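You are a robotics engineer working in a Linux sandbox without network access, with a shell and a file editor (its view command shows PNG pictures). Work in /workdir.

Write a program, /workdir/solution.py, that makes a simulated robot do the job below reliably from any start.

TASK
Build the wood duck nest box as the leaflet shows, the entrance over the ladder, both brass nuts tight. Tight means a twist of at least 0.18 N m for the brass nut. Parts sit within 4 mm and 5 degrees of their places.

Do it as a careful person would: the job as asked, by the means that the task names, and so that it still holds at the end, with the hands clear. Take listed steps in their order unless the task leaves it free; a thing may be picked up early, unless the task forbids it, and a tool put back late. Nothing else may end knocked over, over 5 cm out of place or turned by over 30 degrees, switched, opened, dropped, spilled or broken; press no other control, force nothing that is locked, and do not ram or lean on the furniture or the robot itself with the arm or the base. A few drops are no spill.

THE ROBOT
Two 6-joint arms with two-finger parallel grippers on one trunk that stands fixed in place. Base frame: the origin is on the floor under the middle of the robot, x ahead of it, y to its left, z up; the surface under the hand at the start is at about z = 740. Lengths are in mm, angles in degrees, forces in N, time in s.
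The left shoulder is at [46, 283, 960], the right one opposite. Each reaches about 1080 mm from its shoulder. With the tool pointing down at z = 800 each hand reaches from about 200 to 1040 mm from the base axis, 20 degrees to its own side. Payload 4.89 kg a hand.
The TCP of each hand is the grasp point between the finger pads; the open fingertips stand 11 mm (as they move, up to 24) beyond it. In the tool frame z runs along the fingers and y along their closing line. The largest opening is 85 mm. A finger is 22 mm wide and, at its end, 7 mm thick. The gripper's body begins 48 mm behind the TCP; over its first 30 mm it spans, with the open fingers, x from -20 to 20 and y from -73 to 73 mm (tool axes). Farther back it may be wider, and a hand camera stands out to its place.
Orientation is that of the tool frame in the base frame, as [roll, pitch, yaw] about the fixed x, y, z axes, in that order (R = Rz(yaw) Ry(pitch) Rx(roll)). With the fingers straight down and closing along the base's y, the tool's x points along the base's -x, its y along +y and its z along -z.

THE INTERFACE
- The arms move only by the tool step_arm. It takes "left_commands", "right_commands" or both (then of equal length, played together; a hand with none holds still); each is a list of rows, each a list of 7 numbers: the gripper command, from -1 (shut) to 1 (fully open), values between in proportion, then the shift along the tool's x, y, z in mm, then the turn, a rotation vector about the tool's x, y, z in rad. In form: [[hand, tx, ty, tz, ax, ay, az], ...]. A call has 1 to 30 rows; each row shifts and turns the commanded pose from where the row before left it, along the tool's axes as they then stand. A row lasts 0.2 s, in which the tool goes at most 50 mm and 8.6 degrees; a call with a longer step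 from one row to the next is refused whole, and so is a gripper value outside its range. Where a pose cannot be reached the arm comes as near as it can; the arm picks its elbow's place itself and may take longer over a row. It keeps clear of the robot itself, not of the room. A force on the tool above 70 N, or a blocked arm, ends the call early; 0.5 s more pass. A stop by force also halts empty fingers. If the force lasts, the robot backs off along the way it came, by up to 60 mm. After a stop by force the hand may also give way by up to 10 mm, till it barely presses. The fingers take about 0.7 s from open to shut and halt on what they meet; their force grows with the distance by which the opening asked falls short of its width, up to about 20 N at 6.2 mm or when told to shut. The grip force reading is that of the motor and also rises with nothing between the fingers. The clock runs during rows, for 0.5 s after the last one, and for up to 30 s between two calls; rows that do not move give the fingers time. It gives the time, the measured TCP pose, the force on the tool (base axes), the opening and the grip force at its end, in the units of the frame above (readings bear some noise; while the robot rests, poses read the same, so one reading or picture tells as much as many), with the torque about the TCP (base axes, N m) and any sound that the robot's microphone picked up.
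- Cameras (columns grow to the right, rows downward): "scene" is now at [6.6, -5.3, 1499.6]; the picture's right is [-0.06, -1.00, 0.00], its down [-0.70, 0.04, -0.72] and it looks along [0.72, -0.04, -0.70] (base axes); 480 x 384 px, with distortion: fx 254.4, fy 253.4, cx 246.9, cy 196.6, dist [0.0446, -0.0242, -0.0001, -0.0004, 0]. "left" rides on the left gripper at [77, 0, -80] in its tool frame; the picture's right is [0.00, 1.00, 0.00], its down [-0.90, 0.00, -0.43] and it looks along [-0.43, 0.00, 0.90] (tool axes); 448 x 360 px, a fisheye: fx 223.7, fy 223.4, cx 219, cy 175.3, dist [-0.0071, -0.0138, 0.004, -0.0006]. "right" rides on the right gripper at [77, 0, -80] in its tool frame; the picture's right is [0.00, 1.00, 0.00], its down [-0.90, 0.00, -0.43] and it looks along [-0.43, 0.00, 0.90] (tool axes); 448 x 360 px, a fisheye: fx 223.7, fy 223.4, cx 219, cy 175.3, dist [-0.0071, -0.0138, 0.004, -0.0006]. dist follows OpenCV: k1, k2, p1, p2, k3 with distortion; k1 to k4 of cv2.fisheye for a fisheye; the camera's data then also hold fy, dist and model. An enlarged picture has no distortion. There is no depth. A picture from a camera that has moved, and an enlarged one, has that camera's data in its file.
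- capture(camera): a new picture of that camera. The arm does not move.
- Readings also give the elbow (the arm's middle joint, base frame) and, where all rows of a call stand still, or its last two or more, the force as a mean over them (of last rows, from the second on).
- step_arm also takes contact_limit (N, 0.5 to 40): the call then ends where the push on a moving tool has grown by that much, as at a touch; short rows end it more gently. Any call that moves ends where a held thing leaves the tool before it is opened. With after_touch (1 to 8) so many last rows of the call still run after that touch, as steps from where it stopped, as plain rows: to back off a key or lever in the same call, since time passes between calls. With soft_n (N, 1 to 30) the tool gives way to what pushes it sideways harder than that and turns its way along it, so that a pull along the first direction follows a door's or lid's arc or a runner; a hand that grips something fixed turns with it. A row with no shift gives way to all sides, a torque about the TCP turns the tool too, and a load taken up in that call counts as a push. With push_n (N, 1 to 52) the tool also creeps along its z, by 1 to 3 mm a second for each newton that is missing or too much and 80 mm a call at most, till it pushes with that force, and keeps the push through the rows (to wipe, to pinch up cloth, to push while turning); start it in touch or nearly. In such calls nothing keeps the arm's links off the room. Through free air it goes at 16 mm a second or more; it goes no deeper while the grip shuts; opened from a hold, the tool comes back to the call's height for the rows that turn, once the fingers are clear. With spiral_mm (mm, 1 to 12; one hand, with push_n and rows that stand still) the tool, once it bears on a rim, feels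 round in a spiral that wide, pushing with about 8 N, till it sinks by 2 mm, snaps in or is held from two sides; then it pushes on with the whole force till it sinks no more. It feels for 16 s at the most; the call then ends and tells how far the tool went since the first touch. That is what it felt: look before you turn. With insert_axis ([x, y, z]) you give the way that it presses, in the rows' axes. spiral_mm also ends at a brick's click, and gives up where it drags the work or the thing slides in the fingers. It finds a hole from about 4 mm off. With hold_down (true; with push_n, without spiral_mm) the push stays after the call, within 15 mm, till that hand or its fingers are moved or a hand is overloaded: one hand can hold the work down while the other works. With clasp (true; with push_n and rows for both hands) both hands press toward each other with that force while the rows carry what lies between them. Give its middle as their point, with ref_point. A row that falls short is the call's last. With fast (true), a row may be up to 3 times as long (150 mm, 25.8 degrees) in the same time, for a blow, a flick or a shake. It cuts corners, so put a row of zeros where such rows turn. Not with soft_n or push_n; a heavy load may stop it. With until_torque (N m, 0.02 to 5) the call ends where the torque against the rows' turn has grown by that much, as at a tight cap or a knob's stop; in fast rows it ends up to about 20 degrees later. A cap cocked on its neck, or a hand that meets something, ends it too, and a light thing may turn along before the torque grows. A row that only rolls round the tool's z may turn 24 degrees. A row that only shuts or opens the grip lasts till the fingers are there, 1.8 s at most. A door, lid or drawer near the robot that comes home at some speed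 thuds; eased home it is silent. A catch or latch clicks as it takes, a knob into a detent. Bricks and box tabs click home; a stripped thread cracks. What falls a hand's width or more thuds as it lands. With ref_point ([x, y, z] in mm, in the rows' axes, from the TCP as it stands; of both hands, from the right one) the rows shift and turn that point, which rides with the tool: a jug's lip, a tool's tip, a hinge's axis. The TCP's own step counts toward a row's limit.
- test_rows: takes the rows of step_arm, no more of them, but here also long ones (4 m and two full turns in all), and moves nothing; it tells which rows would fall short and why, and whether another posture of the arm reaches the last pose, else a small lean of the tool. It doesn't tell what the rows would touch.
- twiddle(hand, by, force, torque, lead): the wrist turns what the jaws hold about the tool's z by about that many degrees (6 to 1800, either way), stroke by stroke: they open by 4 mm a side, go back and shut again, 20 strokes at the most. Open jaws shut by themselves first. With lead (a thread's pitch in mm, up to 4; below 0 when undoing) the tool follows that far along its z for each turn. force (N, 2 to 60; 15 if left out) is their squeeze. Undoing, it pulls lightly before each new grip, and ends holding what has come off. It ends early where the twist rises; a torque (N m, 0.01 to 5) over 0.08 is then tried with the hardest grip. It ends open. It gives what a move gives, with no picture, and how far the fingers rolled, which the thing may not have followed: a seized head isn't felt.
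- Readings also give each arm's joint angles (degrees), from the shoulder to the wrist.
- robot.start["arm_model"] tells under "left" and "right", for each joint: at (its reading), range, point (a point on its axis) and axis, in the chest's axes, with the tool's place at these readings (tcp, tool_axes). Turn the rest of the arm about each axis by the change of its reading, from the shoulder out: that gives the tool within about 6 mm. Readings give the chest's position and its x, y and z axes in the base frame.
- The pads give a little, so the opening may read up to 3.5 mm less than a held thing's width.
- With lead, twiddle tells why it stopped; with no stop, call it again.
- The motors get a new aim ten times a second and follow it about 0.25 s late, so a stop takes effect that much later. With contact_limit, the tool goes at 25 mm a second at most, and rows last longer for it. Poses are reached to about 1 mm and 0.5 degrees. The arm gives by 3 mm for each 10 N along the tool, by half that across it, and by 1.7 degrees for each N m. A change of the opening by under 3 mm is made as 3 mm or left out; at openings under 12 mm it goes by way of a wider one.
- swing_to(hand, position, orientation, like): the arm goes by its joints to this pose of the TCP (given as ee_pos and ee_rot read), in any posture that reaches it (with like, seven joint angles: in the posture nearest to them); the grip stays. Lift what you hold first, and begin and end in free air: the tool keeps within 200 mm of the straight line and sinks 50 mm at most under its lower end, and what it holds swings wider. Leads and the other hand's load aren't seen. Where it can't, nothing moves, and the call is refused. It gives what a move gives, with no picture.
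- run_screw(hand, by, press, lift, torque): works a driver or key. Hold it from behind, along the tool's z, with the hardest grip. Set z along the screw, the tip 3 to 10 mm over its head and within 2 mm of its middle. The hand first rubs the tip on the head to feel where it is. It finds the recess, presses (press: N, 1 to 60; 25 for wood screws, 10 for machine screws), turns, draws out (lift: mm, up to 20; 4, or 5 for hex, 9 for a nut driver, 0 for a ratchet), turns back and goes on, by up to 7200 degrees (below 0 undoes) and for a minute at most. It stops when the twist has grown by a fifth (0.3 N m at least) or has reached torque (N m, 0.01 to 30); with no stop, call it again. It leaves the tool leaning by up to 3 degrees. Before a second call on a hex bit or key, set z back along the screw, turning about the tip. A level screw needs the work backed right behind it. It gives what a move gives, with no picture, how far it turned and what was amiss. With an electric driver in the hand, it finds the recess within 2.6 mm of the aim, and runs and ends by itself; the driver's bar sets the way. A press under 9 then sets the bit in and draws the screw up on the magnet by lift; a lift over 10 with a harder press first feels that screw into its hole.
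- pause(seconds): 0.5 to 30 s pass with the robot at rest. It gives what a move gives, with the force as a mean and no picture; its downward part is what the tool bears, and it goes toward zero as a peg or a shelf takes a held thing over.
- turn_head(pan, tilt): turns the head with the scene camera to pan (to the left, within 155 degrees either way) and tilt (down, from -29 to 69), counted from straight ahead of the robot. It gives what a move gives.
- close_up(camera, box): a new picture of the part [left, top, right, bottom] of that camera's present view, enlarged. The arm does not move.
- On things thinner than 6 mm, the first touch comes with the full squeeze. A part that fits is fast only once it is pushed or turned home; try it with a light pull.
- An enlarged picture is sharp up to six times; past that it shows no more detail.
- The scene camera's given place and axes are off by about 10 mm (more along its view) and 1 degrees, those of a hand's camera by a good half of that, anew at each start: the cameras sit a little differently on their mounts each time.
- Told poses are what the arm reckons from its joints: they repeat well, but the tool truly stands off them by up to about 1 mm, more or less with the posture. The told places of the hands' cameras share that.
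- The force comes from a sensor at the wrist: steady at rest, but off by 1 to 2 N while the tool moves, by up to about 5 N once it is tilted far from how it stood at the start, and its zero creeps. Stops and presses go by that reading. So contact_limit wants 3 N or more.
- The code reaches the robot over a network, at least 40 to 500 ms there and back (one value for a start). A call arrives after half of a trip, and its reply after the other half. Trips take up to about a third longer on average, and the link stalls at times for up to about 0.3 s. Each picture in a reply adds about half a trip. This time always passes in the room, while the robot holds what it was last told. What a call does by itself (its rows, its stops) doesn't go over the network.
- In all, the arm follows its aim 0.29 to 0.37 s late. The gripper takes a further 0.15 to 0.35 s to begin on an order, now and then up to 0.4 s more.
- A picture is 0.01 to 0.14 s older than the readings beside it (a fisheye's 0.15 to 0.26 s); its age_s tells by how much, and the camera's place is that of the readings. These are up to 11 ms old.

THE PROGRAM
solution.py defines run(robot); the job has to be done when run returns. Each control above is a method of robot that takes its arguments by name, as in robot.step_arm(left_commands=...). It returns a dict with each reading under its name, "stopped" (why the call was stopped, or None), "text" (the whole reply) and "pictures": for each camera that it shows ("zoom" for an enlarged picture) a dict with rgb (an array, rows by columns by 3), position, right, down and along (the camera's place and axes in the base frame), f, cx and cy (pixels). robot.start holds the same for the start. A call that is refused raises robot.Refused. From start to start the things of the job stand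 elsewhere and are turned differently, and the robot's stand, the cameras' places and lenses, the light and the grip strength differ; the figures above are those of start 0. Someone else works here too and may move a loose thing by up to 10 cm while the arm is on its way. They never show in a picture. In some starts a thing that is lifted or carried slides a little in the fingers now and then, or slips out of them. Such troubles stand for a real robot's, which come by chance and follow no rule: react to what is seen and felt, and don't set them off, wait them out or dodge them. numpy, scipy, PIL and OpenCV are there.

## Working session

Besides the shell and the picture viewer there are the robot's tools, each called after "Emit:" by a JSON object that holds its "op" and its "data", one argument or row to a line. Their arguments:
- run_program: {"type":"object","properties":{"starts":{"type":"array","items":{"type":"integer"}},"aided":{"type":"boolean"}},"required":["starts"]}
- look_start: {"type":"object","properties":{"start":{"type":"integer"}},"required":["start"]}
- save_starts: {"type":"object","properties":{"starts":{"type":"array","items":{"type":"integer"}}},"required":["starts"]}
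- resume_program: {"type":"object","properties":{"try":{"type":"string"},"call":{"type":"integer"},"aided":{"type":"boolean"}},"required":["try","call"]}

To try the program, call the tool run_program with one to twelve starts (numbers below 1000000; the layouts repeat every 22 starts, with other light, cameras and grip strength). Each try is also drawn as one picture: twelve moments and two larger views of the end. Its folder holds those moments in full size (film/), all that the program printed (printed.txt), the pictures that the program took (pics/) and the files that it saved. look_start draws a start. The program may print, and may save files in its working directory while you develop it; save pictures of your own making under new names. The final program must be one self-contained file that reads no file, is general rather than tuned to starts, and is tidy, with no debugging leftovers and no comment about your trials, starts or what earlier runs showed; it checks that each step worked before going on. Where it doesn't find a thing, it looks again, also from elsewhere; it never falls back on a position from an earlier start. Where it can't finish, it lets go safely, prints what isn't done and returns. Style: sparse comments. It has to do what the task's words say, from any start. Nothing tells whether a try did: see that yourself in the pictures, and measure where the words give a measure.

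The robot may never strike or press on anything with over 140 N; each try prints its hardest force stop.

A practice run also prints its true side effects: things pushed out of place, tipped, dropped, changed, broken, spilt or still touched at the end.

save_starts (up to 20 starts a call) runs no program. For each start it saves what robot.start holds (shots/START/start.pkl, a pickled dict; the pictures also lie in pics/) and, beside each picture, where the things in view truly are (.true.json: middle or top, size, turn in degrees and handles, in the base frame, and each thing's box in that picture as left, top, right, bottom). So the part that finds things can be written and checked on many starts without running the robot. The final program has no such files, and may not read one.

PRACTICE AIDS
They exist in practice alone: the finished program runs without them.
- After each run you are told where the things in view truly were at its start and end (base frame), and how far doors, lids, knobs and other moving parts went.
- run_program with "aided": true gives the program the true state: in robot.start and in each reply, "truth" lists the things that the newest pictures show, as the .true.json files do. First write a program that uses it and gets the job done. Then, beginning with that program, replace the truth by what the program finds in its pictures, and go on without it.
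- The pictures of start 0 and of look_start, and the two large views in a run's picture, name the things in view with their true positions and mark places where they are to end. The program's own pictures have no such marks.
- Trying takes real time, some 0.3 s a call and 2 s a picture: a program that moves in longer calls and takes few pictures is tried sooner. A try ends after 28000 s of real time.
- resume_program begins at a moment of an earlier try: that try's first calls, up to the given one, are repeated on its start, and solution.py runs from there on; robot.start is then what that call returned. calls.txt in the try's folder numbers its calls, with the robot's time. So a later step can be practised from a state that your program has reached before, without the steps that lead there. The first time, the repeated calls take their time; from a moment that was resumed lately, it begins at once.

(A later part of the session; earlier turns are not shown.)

```bash
cd /workdir; cat src/f_rig.py src/e_arms.py
```

```text
# ---------------------------------------------------------------- moving and looking

LATE = 4  # rows from a slip till it is felt
WIDE, WHOLE = [99, 5, 339, 215], [94, 10, 344, 260]


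class Lost(Failed):
    """The part is no longer in the hand."""


class NoWay(Failed):
    """The arm can't get there without touching something."""


class Rig:
    """The robot, with what is known of the things around it and in its hands."""

    def __init__(self, robot):
        self.robot, self.start, self.state = robot, robot.start, robot.start
        self.arms = {h: Arm(h, robot.start) for h in HANDS}
        self.cameras = {name: Camera(name) for name in HANDS + ("scene",)}
        self.opening = dict.fromkeys(HANDS, 85.0)
        self.held = dict.fromkeys(HANDS)
        self.table = Body("table", solid(600, 900, -60, 0), shift(1100, 0, TABLE))
        self.things = []

    def call(self, name, **arguments):
        try:
            self.state = getattr(self.robot, name)(**arguments)
        except self.robot.Refused as why:
            raise Failed(f"{name} was refused: {why}") from why
        for hand in HANDS:
            if self.held[hand]:
                body, grip = self.held[hand]
                body.pose = self.tool(hand) @ inv(grip)
        return self.state["stopped"]

    def tool(self, hand):
        turn = Rotation.from_euler("xyz", self.state[f"{hand}_ee_rot"], degrees=True)
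        return frame(turn.as_matrix(), self.state[f"{hand}_ee_pos"])

    def gap(self, hand):
        return self.state.get(f"{hand}_finger_gap")

    def force(self, hand):
        return np.array(self.state.get(f"{hand}_mean force", self.state[f"{hand}_wrist_force"]))

    # -- planning

    def bulk(self, hand, poses, gap, load=None):
        arm = self.arms[hand]
        parts = [arm.links(arm.joints(poses)[0]), Boxes.of(HAND_BODY + fingers_shape(gap), poses)]
        return Boxes.join(parts + ([Boxes.of(load[0].shape, poses @ inv(load[1]))] if load else []))

    def obstacles(self, without=(), other_than=None):
        """The table and the things on it; with other_than, also the other arm."""
        parts = [Boxes.of(b.shape, b.pose) for b in [self.table] + self.things if b not in without]
        if other_than:
            hand = HANDS[other_than == "left"]
            parts.append(self.bulk(hand, self.tool(hand), self.gap(hand)))
        return Boxes.join(parts)

    def clearance(self, hand, poses, gap, obstacles, load=None):
        chunks = np.array_split(poses, len(poses) // 250 + 1)
        return np.concatenate([self.bulk(hand, c, gap, load).distance(obstacles) for c in chunks if len(c)] or [[]])

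    def route(self, hand, start, goal, gap, load, obstacles):
        """A fine path of tool poses that keeps clear of the obstacles, or None."""
        arm = self.arms[hand]
        ends, room = arm.joints(np.array([start, goal]))
        if room[1] < 0:
            return None
        stations = np.array([
            shift(*(unit((arm.base - M[:3, 3]) * (1, 1, 0)) * pull + (0, side, up))) @ M
            for M in arm.tool(np.linspace(*ends, 3)) for up in (0, 50, 120, 220, 330, 450)
            for pull in (0, 90, 200, 330) for side in (0, 130 * arm.mirror[1])]
            + [M @ shift(z=-back) for M in (start, goal) for back in (50, 100, 180)])
        q, room = arm.joints(stations)
        q = np.r_[ends, q[room > 3]]
        poses = arm.tool(q)
        free = self.clearance(hand, poses, gap, obstacles, load)
        if free[1] < 0:
            return None
        keep = np.r_[True, True, free[2:] > 22]
        q, tcp = q[keep], poses[keep, :3, 3]
        cost = np.maximum(np.linalg.norm(tcp[:, None] - tcp, axis=2) / 45, np.abs(q[:, None] - q).max(2) / 8) + 1.0
        legs = {}
        for _ in range(1200):
            nodes = shortest(cost, 0, 1)
            if nodes is None:
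                break
            for i, j in zip(nodes, nodes[1:]):
                if (i, j) not in legs:
                    path = arm.tool(np.linspace(q[i], q[j], int(cost[i, j] * 3)))
                    away = np.linalg.norm(path[:, None, :3, 3] - tcp[:2], axis=2)
                    needed = np.minimum((free[:2] - 1.5 + 0.15 * np.maximum(away - 45, 0)).min(1), 20)
                    if (self.clearance(hand, path, gap, obstacles, load) < needed).any():
                        cost[i, j] = np.inf
                        cost[:, [i, j]] += 0.15
                        break
                    legs[i, j] = path
            else:
                return [legs[leg] for leg in zip(nodes, nodes[1:])]
        return None

    # -- moving

    def play(self, hand, poses, opening=None, rest=0, **options):
        """Sends the tool through the poses, one a row; gives the reason if it was stopped."""
        if opening is not None:
            self.opening[hand] = opening
        moves = np.r_[strides(np.r_[[self.tool(hand)], poses]), np.zeros((rest, 6))]
        rows = [[self.opening[hand] / 42.5 - 1, *map(float, move)] for move in moves]
        for k in range(0, len(rows), 30):
            stopped = self.call("step_arm", **{f"{hand}_commands": rows[k:k + 30]}, **options)
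            if self.held[hand] and (self.gap(hand) < 1.5 or "left the tool" in str(stopped)):
                (body, grip), self.held[hand] = self.held[hand], None
                row = np.linalg.norm(np.array(poses)[:, :3, 3] - self.tool(hand)[:3, 3], axis=1).argmin()
                body.pose = poses[max(row - LATE, 0)] @ inv(grip)
                raise Lost(f"the {body.name} slipped out of the {hand} hand")
            if stopped:
                return stopped
        return None

    def straight(self, start, goal, step=30.0):
        return paced(between(start, goal, 1), step, step / 5.5)

    def line(self, hand, goal, step=30.0, **options):
        return self.play(hand, self.straight(self.tool(hand), goal, step), **options)

    def go(self, hand, goal, opening=None, by=(), rest=1):
        """Moves straight through the poses in by, then round all obstacles to the goal."""
        start, poses = self.tool(hand), []
        for pose in by:
            poses.append(self.straight(start, pose))
            start = pose
        load = self.held[hand]
        obstacles = self.obstacles([load[0]] if load else [], hand)
        legs = self.route(hand, start, goal, opening or self.gap(hand), load, obstacles)
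        if legs is None:
            raise NoWay(f"no clear way for the {hand} arm")
        poses += [paced(leg) for leg in legs]
        stopped = self.play(hand, np.concatenate(poses), opening, rest)
        if stopped:
            raise Failed(f"the {hand} arm was stopped on its way: {stopped}")

    def grip(self, hand, opening):
        self.opening[hand] = opening
        self.call("step_arm", **{f"{hand}_commands": [[opening / 42.5 - 1, 0, 0, 0, 0, 0, 0]]})
        return self.gap(hand)

    # -- looking

    def look(self, name, box=None):
        """A picture from that camera, or of a part of its view."""
        reply = self.robot.capture(camera=name) if box is None else self.robot.close_up(camera=name, box=box)
        return View(reply["pictures"]["zoom" if box else name], self.cameras[name], self.gap(name))

    def look_at(self, name, points):
        view = self.expected(name)
        size, uv = np.array(view.rgb.shape[1::-1]), view.project(points)
        low, high = np.clip([uv.min(0) - 6, uv.max(0) + 6], 0, size)
        half = np.clip((high - low) / 2, 30, 125)
        middle = np.clip((low + high) / 2, half, size - half)
        return self.look(name, [int(v) for v in np.r_[middle - half, middle + half]])

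    def expected(self, name, tool=None):
        """The geometry of that camera's whole view, now or with the tool at that pose."""
        view = View(self.start["pictures"][name], self.cameras[name], self.gap(name))
        if name in HANDS:
            view.own[0].pose = self.tool(name) if tool is None else tool
            view.told = view.own[0].pose @ CAMERA
        return view


# ---------------------------------------------------------------- the arms' reach and bulk

UPPER, FORE, INSET, WRIST, TOOL = 425.0, 392.0, 134.0, 100.0, 242.0
FAR = 40.0


def dot(a, b):
    return (a * b).sum(-1)


class Boxes:
    """Oriented boxes: centres (..., 3), axes (..., 3, 3) and half sizes (..., 3)."""

    def __init__(self, centre, axes, half):
        self.centre, self.axes, self.half = centre, axes, np.broadcast_to(half, centre.shape)

    @classmethod
    def of(cls, shape, poses):
        M = poses[..., None, :, :] @ shape.poses
        return cls(M[..., :3, 3], M[..., :3, :3], shape.halves)

    @classmethod
    def join(cls, parts):
        return cls(np.concatenate([p.centre for p in parts], -2), np.concatenate([p.axes for p in parts], -3),
                   np.concatenate([p.half for p in parts], -2))

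    def within(self, poses):
        """The same boxes in the axes of the poses, one pose for each set."""
        back = poses[:, None, :3, :3].transpose(0, 1, 3, 2)
        return Boxes((back @ (self.centre - poses[:, None, :3, 3])[..., None])[..., 0], back @ self.axes, self.half)

    def extent(self):
        return (np.abs(self.axes) @ self.half[..., None])[..., 0]

    def distance(self, fixed):
        """For each set of these boxes, a lower bound of its distance from the fixed ones (FAR at most)."""
        out, own, other = np.full(len(self.centre), FAR), self.extent(), fixed.extent()
        low, high = (self.centre - own).min(0), (self.centre + own).max(0)
        a, b = np.nonzero(((low[:, None] < fixed.centre + other + FAR)
                           & (high[:, None] > fixed.centre - other - FAR)).all(-1))
        n, pair = np.nonzero((np.abs(self.centre[:, a] - fixed.centre[b]) < own[:, a] + other[b] + FAR).all(-1))
        a, b = a[pair], b[pair]
        A, ha, hb = self.axes[n, a].transpose(0, 2, 1), self.half[n, a], fixed.half[b]
        R, t = A @ fixed.axes[b], (A @ (fixed.centre[b] - self.centre[n, a])[..., None])[..., 0]
        size, p, q = np.abs(R), [1, 2, 0], [2, 0, 1]
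        faces = np.c_[np.abs(t) - ha - dot(size, hb[:, None]),
                      np.abs((R * t[..., None]).sum(1)) - hb - (size * ha[..., None]).sum(1)]
        edges = (np.abs(t[:, q, None] * R[:, p] - t[:, p, None] * R[:, q])
                 - ha[:, p, None] * size[:, q] - ha[:, q, None] * size[:, p]
                 - hb[:, None, p] * size[:, :, q] - hb[:, None, q] * size[:, :, p])
        edges = np.where(size < 0.999, edges / np.sqrt(np.maximum(1 - R * R, 1e-4)), -1e3)
        np.minimum.at(out, n, np.maximum(faces.max(1, initial=-1e3), edges.max((1, 2), initial=-1e3)))
        return out


class Arm:
    """Closed-form kinematics; the right arm is the mirror image of the left."""

    def __init__(self, hand, start):
        model = start["arm_model"][hand]
        self.mirror = np.array([1.0, SIDE[hand], 1.0])
        self.base = np.add(start["chest position"], model["point"][0])
        self.limits = np.delete(np.array(model["range"]), 2, axis=0)

    def joints(self, M):
        """Joint angles for tool poses, and the room left to the nearest limit (below 0: out of reach)."""
        x, z = M[..., :3, 0] * self.mirror, M[..., :3, 2] * self.mirror
        W = (M[..., :3, 3] - self.base) * self.mirror - TOOL * z
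        a = np.arctan2(W[..., 1], W[..., 0]) + np.arcsin(INSET / np.maximum(np.hypot(W[..., 0], W[..., 1]), INSET))
        u = np.stack([np.cos(a), np.sin(a), 0 * a], -1)
        n = np.cross(UP, u)
        e = unit(np.cross(z, n))
        P = W - WRIST * e
        span = np.hypot(dot(P, u), P[..., 2])
        bend = np.arccos(np.clip((span ** 2 - UPPER ** 2 - FORE ** 2) / (2 * UPPER * FORE), -1, 1))
        lift = np.arctan2(dot(P, u), P[..., 2]) - np.arctan2(FORE * np.sin(bend), UPPER + FORE * np.cos(bend))
        q = np.degrees(np.stack([-a, lift, bend, lift + bend - np.arctan2(dot(e, u), e[..., 2]),
                                 np.arccos(np.clip(-dot(z, n), -1, 1)),
                                 np.arctan2(dot(np.cross(e, x), z), -dot(e, x))], -1))
        q[..., 3] = wrap(q[..., 3] - 13.5) + 103.5
        room = np.minimum(q - self.limits[:, 0], self.limits[:, 1] - q).min(-1)
        return q, np.min([room, UPPER + FORE - span, 70 - np.abs(q[..., 4] - 90), span - 250], axis=0)

    def chain(self, q):
        q = np.radians(q)[..., None]
        u = np.concatenate([np.cos(q[..., 0, :]), -np.sin(q[..., 0, :]), 0 * q[..., 0, :]], -1)
        n, slope = np.cross(UP, u), np.cumsum(q[..., 1:4, :] * [[1], [1], [-1]], axis=-2) + [[0], [0], [np.pi / 2]]
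        upper, fore, e = (np.sin(slope[..., k, :]) * u + np.cos(slope[..., k, :]) * UP for k in range(3))
        z = np.sin(q[..., 4, :]) * np.cross(n, e) - np.cos(q[..., 4, :]) * n
        x = np.sin(q[..., 5, :]) * np.cross(z, e) - np.cos(q[..., 5, :]) * e
        return [v * self.mirror for v in (n, upper, fore, e, z, x)]

    def tool(self, q):
        n, upper, fore, e, z, x = self.chain(q)
        M = np.zeros(q.shape[:-1] + (4, 4))
        tcp = self.base + UPPER * upper + FORE * fore - INSET * n + WRIST * e + TOOL * z
        M[..., :3, :], M[..., 3, 3] = np.stack([x, np.cross(z, x), z, tcp], -1), 1
        return M

    def links(self, q):
        n, upper, fore, e, z, _ = self.chain(q)
        elbow = self.base + UPPER * upper
        end = elbow + FORE * fore
        bars = [(self.base - 138 * n, upper, n, -60, UPPER + 60, 62), (elbow, fore, n, -60, FORE, 50),
                (end, -n, fore, -60, INSET + 45, 44), (end - INSET * n, e, n, -62, WRIST + 45, 44),
                (end - INSET * n + WRIST * e, z, e, -62, 105, 42)]
        return Boxes(np.stack([p + d * (a + b) / 2 for p, d, _, a, b, _ in bars], -2),
                     np.stack([np.stack([d, s, np.cross(d, s)], -1) for _, d, s, *_ in bars], -3),
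                     np.array([((b - a) / 2, r, r) for *_, a, b, r in bars]))


def shortest(graph, first, last):
    length, before = dijkstra(graph, indices=first, return_predecessors=True)
    if not np.isfinite(length[last]):
        return None
    nodes = [last]
    while nodes[0] != first:
        nodes.insert(0, before[nodes[0]])
    return nodes


def between(A, B, count):
    """Poses on the straight way from A to B, both included."""
    part = np.linspace(0, 1, count + 1)[:, None] if np.isscalar(count) else np.asarray(count)[:, None]
    return A @ twists(untwist(inv(A) @ B) * part)


def strides(poses):
    """Shift (mm) and turn (rotation vector, rad) from each pose to the next, in the tool's axes."""
    back = poses[:-1, :3, :3].transpose(0, 2, 1)
    return np.c_[(back @ np.diff(poses[:, :3, 3], axis=0)[..., None])[..., 0],
                 Rotation.from_matrix(back @ poses[1:, :3, :3]).as_rotvec()]


def paced(poses, step=45.0, turn=8.0):
    """Picks one pose for each row from a fine path, easing in and out."""
    v = strides(poses)
    effort = np.r_[0, np.cumsum(np.maximum(np.linalg.norm(v[:, :3], axis=1) / step,
                                           np.degrees(np.linalg.norm(v[:, 3:], axis=1)) / turn) + 1e-9)]
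    count = math.ceil(effort[-1] + 0.9)
    speed = np.minimum(np.minimum(np.arange(count), np.arange(count)[::-1]) + 0.55, 1)
    at = np.interp(np.cumsum(speed) / speed.sum() * effort[-1], effort, np.arange(len(poses)))
    index = np.minimum(at.astype(int), len(poses) - 2)
    return np.array([between(poses[i], poses[i + 1], [t - i])[0] for i, t in zip(index, at)])
```

```bash
cd /workdir; cat src/a_geometry.py src/b_shapes.py; cat dev/mk.py dev/hook.py dev/dbg.py dev/rec.py dev/t_many.py
```

```text
"""Builds the wood duck nest box: ladder, twelve walls, two top boards, roof, batten and nuts."""
import collections
import contextlib
import functools
import itertools
import math

import cv2
import numpy as np
from scipy.optimize import least_squares
from scipy.sparse.csgraph import dijkstra
from scipy.spatial import cKDTree
from scipy.spatial.transform import Rotation

cv2.setNumThreads(1)

HANDS = ("left", "right")
SIDE = {"left": 1, "right": -1}
TABLE = 740.0
UP = np.array([0.0, 0.0, 1.0])


class Failed(Exception):
    """A step did not work."""


# ---------------------------------------------------------------- frames

def frame(R=None, p=(0, 0, 0)):
    M = np.eye(4)
    if R is not None:
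        M[:3, :3] = R
    M[:3, 3] = p
    return M


def shift(x=0.0, y=0.0, z=0.0):
    return frame(None, (x, y, z))


def rot(axis, degrees):
    return frame(Rotation.from_euler(axis, degrees, degrees=True).as_matrix())


def flat(x, y, z, yaw):
    return shift(x, y, z) @ rot("z", yaw)


def levelled(M, z):
    return flat(*M[:2, 3], z, yaw_of(M))


def inv(M):
    return frame(M[:3, :3].T, -M[:3, :3].T @ M[:3, 3])


def apply(M, P):
    return np.asarray(P, float) @ M[:3, :3].T + M[:3, 3]


def unit(v):
    v = np.asarray(v, float)
    return v / np.maximum(np.linalg.norm(v, axis=-1, keepdims=True), 1e-9)


def twist(v):
    return frame(Rotation.from_rotvec(np.radians(v[3:])).as_matrix(), v[:3])


def twists(v):
    M = np.tile(np.eye(4), (len(v), 1, 1))
    M[:, :3, :3], M[:, :3, 3] = Rotation.from_rotvec(np.radians(v[:, 3:])).as_matrix(), v[:, :3]
    return M


def untwist(M):
    return np.r_[M[:3, 3], np.degrees(Rotation.from_matrix(M[:3, :3]).as_rotvec())]


def apart(A, B):
    v = untwist(inv(A) @ B)
    return float(np.linalg.norm(v[:3])), float(np.linalg.norm(v[3:]))


def yaw_of(M):
    return math.degrees(math.atan2(M[1, 0], M[0, 0]))


def wrap(angle, period=360.0):
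    return (angle + period / 2) % period - period / 2


DOWN = frame(np.diag([-1.0, 1.0, -1.0]))
CAMERA = shift(77, 0, -80) @ rot("y", -25.48) @ rot("z", 90)



# ---------------------------------------------------------------- shapes of the kit and the gripper

LENGTH, THICK, HEIGHT = 250.0, 15.0, 110.0
WALL, NOTCH, CHAMFER = 97.5, 9.0, 3.0
PLATE, SOCKET = 19.0, 75.0
DOWEL, STUD = 68.0, 37.0
PITCH, RACK_BASE, RACK_SIDE = 44.0, 9.0, 335.0
RIDGE = PLATE + 3.5 * HEIGHT
FOOT = shift(0, SOCKET, PLATE)
ON_END = frame(np.array([[0.0, 1, 0], [0, 0, 1], [1, 0, 0]])) @ shift(100, 0, -9)


class Shape:
    """Edges to look for in pictures, and boxes (poses, half sizes) that hide things and can be run into."""

    def __init__(self, edges=(), poses=(), halves=()):
        self.edges = np.array(edges, float).reshape(-1, 2, 3)
        self.poses = np.array(poses, float).reshape(-1, 4, 4)
        self.halves = np.array(halves, float).reshape(-1, 3)

    def __add__(self, other):
        return Shape(np.r_[self.edges, other.edges], np.r_[self.poses, other.poses], np.r_[self.halves, other.halves])

    def at(self, M):
        return Shape(apply(M, self.edges), M @ self.poses, self.halves)


def together(shapes):
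    return sum(shapes, Shape())


def loop(points):
    return Shape([(points[i - 1], points[i]) for i in range(len(points))])


def rectangle(x, y, z):
    return loop([(-x, -y, z), (x, -y, z), (x, y, z), (-x, y, z)])


def ellipse(rx, ry, z, n):
    t = np.arange(n) * 2 * np.pi / n
    grow = 2 / (1 + math.cos(np.pi / n))
    return loop(np.c_[grow * rx * np.cos(t), grow * ry * np.sin(t), np.full(n, z)])


def cuboid(low, high):
    return Shape((), shift(*np.add(low, high) / 2), np.subtract(high, low) / 2)


def solid(x, y, z0, z1):
    return cuboid((-x, -y, z0), (x, y, z1))


def block(x, y, z0, z1):
    posts = [((a, b, z0), (a, b, z1)) for a in (-x, x) for b in (-y, y)]
    return rectangle(x, y, z0) + rectangle(x, y, z1) + Shape(posts) + solid(x, y, z0, z1)


def cylinder(r, z0, z1):
    return together(solid(0.97 * r, 0.26 * r, z0, z1).at(rot("z", a)) for a in range(0, 180, 30))


def disc(r, z0, z1):
    return ellipse(r, r, z0, 16) + ellipse(r, r, z1, 16) + cylinder(r, z0, z1)


def pair(shape, x):
    return shape.at(shift(-x)) + shape.at(shift(x))


def board(height, below, above):
    end, t, deep = LENGTH / 2, THICK / 2, HEIGHT / 4
    a, b = WALL - NOTCH, WALL + NOTCH

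    def rim(z, inward, notched):
        if not notched:
            return [(end, z)]
        c, d = z + inward * CHAMFER, z + inward * deep
        return [(a - CHAMFER, z), (a, c), (a, d), (b, d), (b, c), (b + CHAMFER, z), (end, z)]

    half = rim(0, 1, below) + rim(height, -1, above)[::-1]
    outline = half + [(-x, z) for x, z in half[::-1]]
    faces = together(loop([(x, y, z) for x, z in outline]) for y in (-t, t))
    across = Shape([((x, -t, z), (x, t, z)) for x, z in outline if abs(x) in (a, b, end)])
    return (faces + across + solid(a, t, 0, height) + solid(end, t, deep * below, height - deep * above)
            + pair(solid((end - b) / 2, t, 0, height), (end + b) / 2))


def peg(r, top, z0, z1):
    return ellipse(top, top, z1, 8) + solid(r, r, z0, z1 - 1.5)


def fingertip(gap):
    """How far the fingertips stand beyond the TCP."""
    return math.sqrt(57.5 ** 2 - (gap / 2 - 5.7) ** 2) - 33


def fingers_shape(gap):
    g, tip = gap / 2, fingertip(gap)
    finger = (cuboid((-11.5, g, tip - 40), (11.5, g + 8, tip)) + cuboid((-14, g, tip - 50), (14, g + 14, tip - 10))
              + cuboid((-15, g, tip - 64), (15, g + 31, tip - 35)) + cuboid((-20, g, tip - 70), (20, g + 12, tip - 40))
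              + cuboid((-15, g, -65), (15, min(g + 42, 74), tip - 56)))
    return finger + finger.at(rot("z", 180)) + solid(20, max(g + 31, 62), -85, -48)


HAND_BODY = (solid(21, 44, -95, -48) + solid(38, 38, -140, -88) + cuboid((-58, -18, -108), (-30, 18, -66))
             + cuboid((58, -17, -106), (96, 17, -70)) + cuboid((36, -7, -120), (62, 7, -95)))
RACK = solid(76, 153, 0, RACK_BASE) + pair(solid(9.5, 153, 0, 29.5), 55)

# half: the outline's half sides; level: the height it shows at; period: the turn that leaves it alike (0: any);
# middle: the height of its middle if it is alike upside down
Kind = collections.namedtuple("Kind", "name shape colour half level period middle", defaults=[None])
BOARD = Kind("wall board", board(HEIGHT, True, True), "cedar", (125, 7.5), 20, 180, HEIGHT / 2)
ENTRANCE = BOARD._replace(name="entrance board", shape=BOARD.shape + together(
    ellipse(50, 38.5, y, 28).at(shift(z=55) @ rot("x", 90)) for y in (-7.5, 7.5)))
TOP_BOARD = BOARD._replace(name="top board", middle=None, shape=(
    board(HEIGHT / 2, True, False) + pair(peg(4, 2.5, 55, 73), DOWEL) + peg(3, 2, 55, 55 + STUD)))
FLOOR = Kind("floor", block(125, 125, 0, PLATE)
             + pair(board(HEIGHT / 2, False, True).at(flat(0, 0, PLATE, 90)), WALL)
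             + (block(31.8, 11.8, PLATE, 44) + rectangle(25.6, 5.6, 44)).at(shift(y=SOCKET)),
             "cedar", (125, 125), 25, 360)
LADDER = Kind("ladder", block(100, 25, 4, 14)
              + together(block(4, 25, z, z + 4).at(shift(23.1 * k - 52.2)) for k in range(7) for z in (0, 14)),
              "pale", (100, 25), 12, 360, 9)
STANDING = LADDER.shape.at(ON_END)
ROOF = Kind("roof half", block(140, 64, 0, 12) + block(64.5, 10, 12, 31) + pair(ellipse(4.6, 4.6, 12, 10), WALL),
            "green", (140, 64), 8, 180)
BATTEN = Kind("batten", block(140, 22.1, 0, 12) + together(pair(ellipse(3.6, 3.6, z, 10), WALL) for z in (0, 12)),
              "pale", (140, 22), 9, 180, 6)
NUT = Kind("nut", disc(14, 3.8, 15) + disc(6.4, 0, 3.8) + together(ellipse(3.2, 3.2, z, 8) for z in (0, 15)),
           "brass", (14, 14), 10, 0)


def slot(side, k):
    """Where the k-th board from the middle of the table stands in its rack."""
    return shift(0, side * (k - 3) * PITCH, RACK_BASE)


def full_rack(side):
    return RACK + together((BOARD if k < 6 else TOP_BOARD).shape.at(slot(side, k)) for k in range(7))


def either_side_up(kind):
    return [np.eye(4)] + ([shift(z=2 * kind.middle) @ rot("x", 180)] if kind.middle else [])


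def tipped(kind):
    """How a board lies on either face, or a nut on its rim."""
    middle = np.ptp(kind.shape.edges[..., 2]) / 2
    return [shift(z=kind.half[1]) @ rot("x", turn) @ shift(z=-middle) for turn in (90, -90)]


class Body:
    def __init__(self, name, shape, pose, kind=None):
        self.name, self.shape, self.pose, self.kind = name, shape, pose, kind

    @classmethod
    def of(cls, kind, pose):
        return cls(kind.name, kind.shape, pose, kind)

    def at(self, pose):
        return Body(self.name, self.shape, pose, self.kind)

    @property
    def centre(self):
        """The middle of its outline, in its own axes."""
        return (self.shape.edges.max((0, 1)) + self.shape.edges.min((0, 1))) / 2

    @property
    def level(self):
        return self.pose[2, 2] > 1 - 1e-8

    def face_up(self):
        self.pose = max((self.pose @ flip for flip in either_side_up(self.kind)), key=lambda M: M[2, 2])
"""mk.py LAST [run step] [-q] [NAME=value ...] : development solution.py; prints the call to resume at"""
import sys, glob, base64, os
quick='-q' in sys.argv; argv=[a for a in sys.argv if a!='-q' and '=' not in a]; sets=[a for a in sys.argv if '=' in a]
last=int(argv[1]); cp=''
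if len(argv)>2:
    b=open(f'/workdir/runs/{argv[2]}/check{argv[3]}.bin','rb').read(); cp=base64.b64encode(b).decode()
    print([l.strip() for l in open(f'/workdir/runs/{argv[2]}/printed.txt') if f'== {argv[3]} ' in l])
s=''.join(open(f).read() for f in sorted(glob.glob('/workdir/src/[a-y]_*.py'))+['/workdir/dev/rec.py','/workdir/dev/dbg.py'])
s+=f'LAST={last}\nQUICK={quick}\nCHECKPOINT={cp!r}\nDROPS=0\nSEED=0\nDROP_STEPS=range(99)\n'+'\n'.join(sets)+'\n'+open('/workdir/dev/hook.py').read()
compile(s,'solution.py','exec'); open('/workdir/solution.py','w').write(s)

if QUICK:
    def _tighten(self, hand, place):
        nut = self.held[hand][0]
        self.release(hand, shift(z=22) @ self.tool(hand))
        self.things.remove(nut); self.box.shape += nut.shape.at(shift(z=5) @ place)
    Job.tighten = _tighten
else:
    _tight = Job.tighten
    def _tighten(self, hand, place):
        _tight(self, hand, place)
        down = shift(z=-22) @ self.tool(hand)
        self.line(hand, down, 10, rest=1, contact_limit=4)
        self.grip(hand, 0)
        a = self.tool(hand)
        r = self.call('step_arm', **{hand + '_commands': [[-1, 0, 0, 0, 0, 0, 0.03]] * 12}, until_torque=0.2)
        say('  TORQUE CHECK', r, 'turned', _v(untwist(inv(a) @ self.tool(hand))), 'torque', self.state[hand + '_wrist_torque'], 'gap', self.gap(hand))
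        self.release(hand, shift(z=22) @ self.tool(hand))
    Job.tighten = _tighten
if DROPS:
    _play = Job.play
    def _dropping(self, hand, poses, opening=None, rest=0, **options):
        rnd = LOG.setdefault('rnd', np.random.default_rng(int(self.start['pictures']['scene']['rgb'].sum()) + SEED))
        body = self.held[hand] and self.held[hand][0]
        if body and body.kind is not FLOOR and not options and len(poses) > 9 and LOG.get('dropped') != LOG['k'] and LOG['k'] in DROP_STEPS and rnd.random() < DROPS:
            LOG['dropped'] = LOG['k']
            row = int(rnd.integers(2, len(poses)))
            _play(self, hand, poses[:row], opening)
            say('  LETTING GO (test) of', body.name, 'row', row, 'of', len(poses), _v(body.pose[:3, 3]), f'{yaw_of(body.pose):.0f}')
            self.held[hand] = None
            self.grip(hand, self.ajar[hand] + 10)
            try:
                self.play(hand, poses[row:row + 3], rest=3)
            except Exception:
                pass
            self.grip(hand, 0)
            raise Lost('test drop')
        return _play(self, hand, poses, opening, rest, **options)
    Job.play = _dropping


# ================= development only
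import pickle, io, base64, zlib, traceback, time as _time
class _P(pickle.Pickler):
    def persistent_id(self, o):
        if isinstance(o, Recorder): return 'ROBOT'
        return _NAMES.get(id(o))
class _U(pickle.Unpickler):
    def persistent_load(self, n): return None if n == 'ROBOT' else globals()[n]
def dumps(o):
    global _NAMES
    _NAMES = {id(v): k for k, v in globals().items() if isinstance(v, (Shape, Kind, Grips)) or isinstance(v, type) and v in (Shape, Body, Camera, View, Arm, Job, Plan, Boxes)}
    f = io.BytesIO(); _P(f).dump(o); return zlib.compress(f.getvalue(), 1)
def loads(b): return _U(io.BytesIO(zlib.decompress(b))).load()
LOG = {'on': False, 'rec': None, 'n0': 0}
def _v(a, n=1): return '[' + ' '.join(f'{x:.{n}f}' for x in a) + ']'
def say(*a): print(f"{LOG['rec'].n + LOG['n0']:4d}", *a, flush=True)
_fit = fit
def fit(views, loose, others=(), reach=6.0):
    if not LOG['on']: return _fit(views, loose, others, reach)
    for v in views: v.__dict__.pop('tones', None); v.__dict__.pop('slopes', None)
    with open('fits.pkl', 'ab') as f: pickle.dump((LOG['rec'].n + LOG['n0'], dumps((views, loose, list(others), reach))), f)
    before = {b: b.pose for b in loose}
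    out = _fit(views, loose, others, reach)
    say('   fit', ' | '.join(f"{b.name} {_v(untwist(inv(before[b]) @ b.pose))} {out[b][0]:.2f}/{out[b][1]}" for b in out))
    return out
def _wrap(name, after):
    old = getattr(Job, name)
    def new(self, *a, **k):
        r = old(self, *a, **k); after(self, r, *a, **k); return r
    setattr(Job, name, new)
def _call(self, r, name, **k):
    hand = k.get('hand') or ('left' if 'left_commands' in k else 'right')
    opts = {a: b for a, b in k.items() if 'commands' not in a and a not in ('insert_axis', 'hand')}
    heard = [l for l in self.state['text'].split('\n') if 'heard' in l or 'sound' in l]
    if heard: say('   SOUND', heard)
    if r or name != 'step_arm' or 'push_n' in k:
        say('  ', name, hand, opts, _v(self.state[hand + '_ee_pos']), 'F', _v(self.force(hand)), 'gap', self.gap(hand), '->', 'CONTACT' if r and 'as much as was asked' in r else r, '|', self.state['text'].split('\nclock')[0][:260].replace('\n', ' ') if name != 'step_arm' or 'spiral_mm' in k else '')
_wrap('call', _call)
def _gname(g): return next(k for k, v in globals().items() if v is g)
_wrap('take', lambda s, r, b, p: say('  took', b.name, _gname(p.grips), p.hand, 'at', _v(b.pose[:3, 3]), f'{yaw_of(b.pose):.0f}', _v(b.pose[:3, 2], 2), 'grip', _v(p.grip[:3, 3]), _v(p.grip[:3, 2], 2), 'off', _v(untwist(inv(p.grip) @ s.held[p.hand][1])), 'gap', s.gap(p.hand)))
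_wrap('seat', lambda s, r, h, goal, *a, **k: say('  seat', r, _v(untwist(inv(goal) @ s.held[h][0].pose)), 'box', _v(s.box.pose[:3, 3]), f'{yaw_of(s.box.pose):.1f}'))
_wrap('set_down', lambda s, r, h, goal: say('  set down at', _v(goal[:3, 3]), f'{yaw_of(goal):.0f}', _v(goal[:3, 2], 2)))
_wrap('install', lambda s, r, b, *a, **k: say('  installed', b.name, _v(untwist(r))))
_seek = seek
def seek(views, body, others, area, spot):
    for v in views: v.__dict__.pop('tones', None); v.__dict__.pop('slopes', None)
    open(f"seek{LOG['rec'].n + LOG['n0']}.bin", 'wb').write(dumps((views, body, others, area, spot)))
    on, LOG['on'] = LOG['on'], False
    ok = _seek(views, body, others, area, spot)
    LOG['on'] = on
    mid = apply(body.pose, body.shape.edges.reshape(-1, 3).mean(0))
    say('  SEEK', body.name, ok, 'spot', _v(spot, 0), 'middle', _v(mid), f'{yaw_of(body.pose):.0f}', 'x', _v(body.pose[:3, 0], 2), 'z', _v(body.pose[:3, 2], 2))
    return ok
def run(robot):
    robot = LOG['rec'] = Recorder(robot); first = 0
    if CHECKPOINT:
        first, LOG['n0'], job = loads(base64.b64decode(CHECKPOINT)); job.robot = robot; job.state = robot.start
    else:
        job = Job(robot)
    try:
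        for k, (name, step) in enumerate(job.steps()):
            if k < first: continue
            LOG['on'] = k > 0
            job.state = {a: b for a, b in job.state.items() if a != 'pictures'}
            open(f'check{k}.bin', 'wb').write(dumps((k, robot.n + LOG['n0'], job)))
            say(f"== {k} {name}  t={job.state['clock']:.0f} real={_time.time() % 100000:.0f}")
            if k >= LAST: return
            LOG['k'] = k
            step()
            if k == 0: say(' | '.join(f"{b.name} {_v(b.pose[:2, 3], 0)} {yaw_of(b.pose):.0f}" for b in job.things if 'board' not in b.name), _v(job.area, 0))
        say('ALL DONE')
    except Failed as e:
        say('FAILED', e)
    except Exception:
        traceback.print_exc(file=__import__('sys').stdout)
    LOG['k'] = 99
    job.clear_hands()

class Recorder:
    def __init__(self, robot):
        import pickle
        self._r, self.Refused, self.start = robot, robot.Refused, robot.start
        self._f = open('log.pkl', 'wb'); self._p = pickle; self.n = 0
        self._put('start', {}, robot.start)
    def _put(self, name, kw, res):
        out = dict(res) if isinstance(res, dict) else res
        if isinstance(out, dict) and 'pictures' in out:
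            out['pictures'] = {c: {**p, 'rgb': cv2.imencode('.png', np.ascontiguousarray(p['rgb']))[1]} for c, p in out['pictures'].items()}
        self._p.dump((name, kw, out), self._f); self._f.flush()
    def __getattr__(self, name):
        def call(**kw):
            res = getattr(self._r, name)(**kw); self.n += 1
            self._put(name, kw, res); return res
        return call
"""t_many.py SEED N : recorded layouts with jittered loose parts, fake robot; walls skipped"""
from t_step import *
from multiprocessing import Pool
import os, io, contextlib
LAY={}
for r in sorted(glob.glob('/workdir/runs/018_*')):
    if '47' in r[-2:]: continue
    j=fitlog.loads(open(r+'/check1.bin','rb').read())[2]; lf=[b for b in j.things if b.name=='leaflet'][0]
    LAY[int(r[-2:])%22]=dict(y0=j.lane[1,3],things=[(b.name,levelled(b.pose,TABLE)) for b in j.things if b.name in K],leaflet=(lf.pose,lf.shape.poses,lf.shape.halves))
for run,f in F.items(): LAY.setdefault(int(run.split('start')[1])%22,f)
def skip_walls(job):
    def install(body,grips,places,*a):
        job.things.remove(body); job.box.shape+=body.shape.at(places[0]); return np.eye(4)
    return install
def one(arg):
    seed,lay=arg; rng=np.random.default_rng(seed)
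    R=Fake(); J=T(R); R.job=J; J.f=LAY[lay]; J.log=[]; J.pics=0; t=time.time(); note=''
    real=J.install
    def jitter(b,size):
        for _ in range(200):
            a=rng.uniform(0,6.3); p=shift(*(rng.uniform(.5,1)*size*np.array([np.cos(a),np.sin(a)])))@b.pose@rot('z',rng.uniform(-15,15))
            e=apply(p,b.shape.edges.reshape(-1,3))
            if Boxes.of(b.shape,p[None]).distance(J.obstacles([b,J.table]))[0]>8 and e[:,0].min()>J.area[0]+5 and e[:,1].min()>J.area[2] and e[:,1].max()<J.area[3]: b.pose=p; return
    res='OK'
    with contextlib.redirect_stdout(io.StringIO()) as out:
      try:
        for k,(name,step) in enumerate(J.steps()):
            J.install=skip_walls(J) if 'wall' in name or 'top' in name else real
            if seed and name=='the ladder':
                for b in J.parts(ROOF)+J.parts(BATTEN)+J.parts(NUT)+J.parts(LADDER): jitter(b,30)
            if seed and (name=='a roof half' and len(J.parts(ROOF))==2 or name=='the batten' or 'nut' in name or name=='the ladder'):
                for b in (J.parts(ROOF) if 'roof' in name else J.parts(BATTEN) if 'batten' in name else J.parts(LADDER) if 'ladder' in name else J.parts(NUT)):
                    if rng.random()<.5: jitter(b,100)
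            step()
      except Failed as e:
        res=f'FAILED {name}: {out.getvalue().strip()[-90:]} {e}'; cv2.imwrite(f'v/f{seed}_{lay}.png',top(J))
    return f"{seed} lay{lay} {res} {time.time()-t:.0f}s "+' '.join(l.split()[0]+(l[l.index('->'):] if '->' in l and ':' in l else '') for l in J.log if l[:3] in('DRA','roo','bat'))
if __name__=='__main__':
    s0,n=map(int,sys.argv[1:3]); lays=[int(a) for a in sys.argv[3:]] or sorted(LAY)
    with Pool(2) as p:
        res=list(p.imap(one,[(s,l) for s in range(s0,s0+n) for l in lays]))
    for r in res:
        if 'FAILED' in r or n==1: print(r)
    print(sum('FAILED' not in r for r in res),'of',len(res))
```

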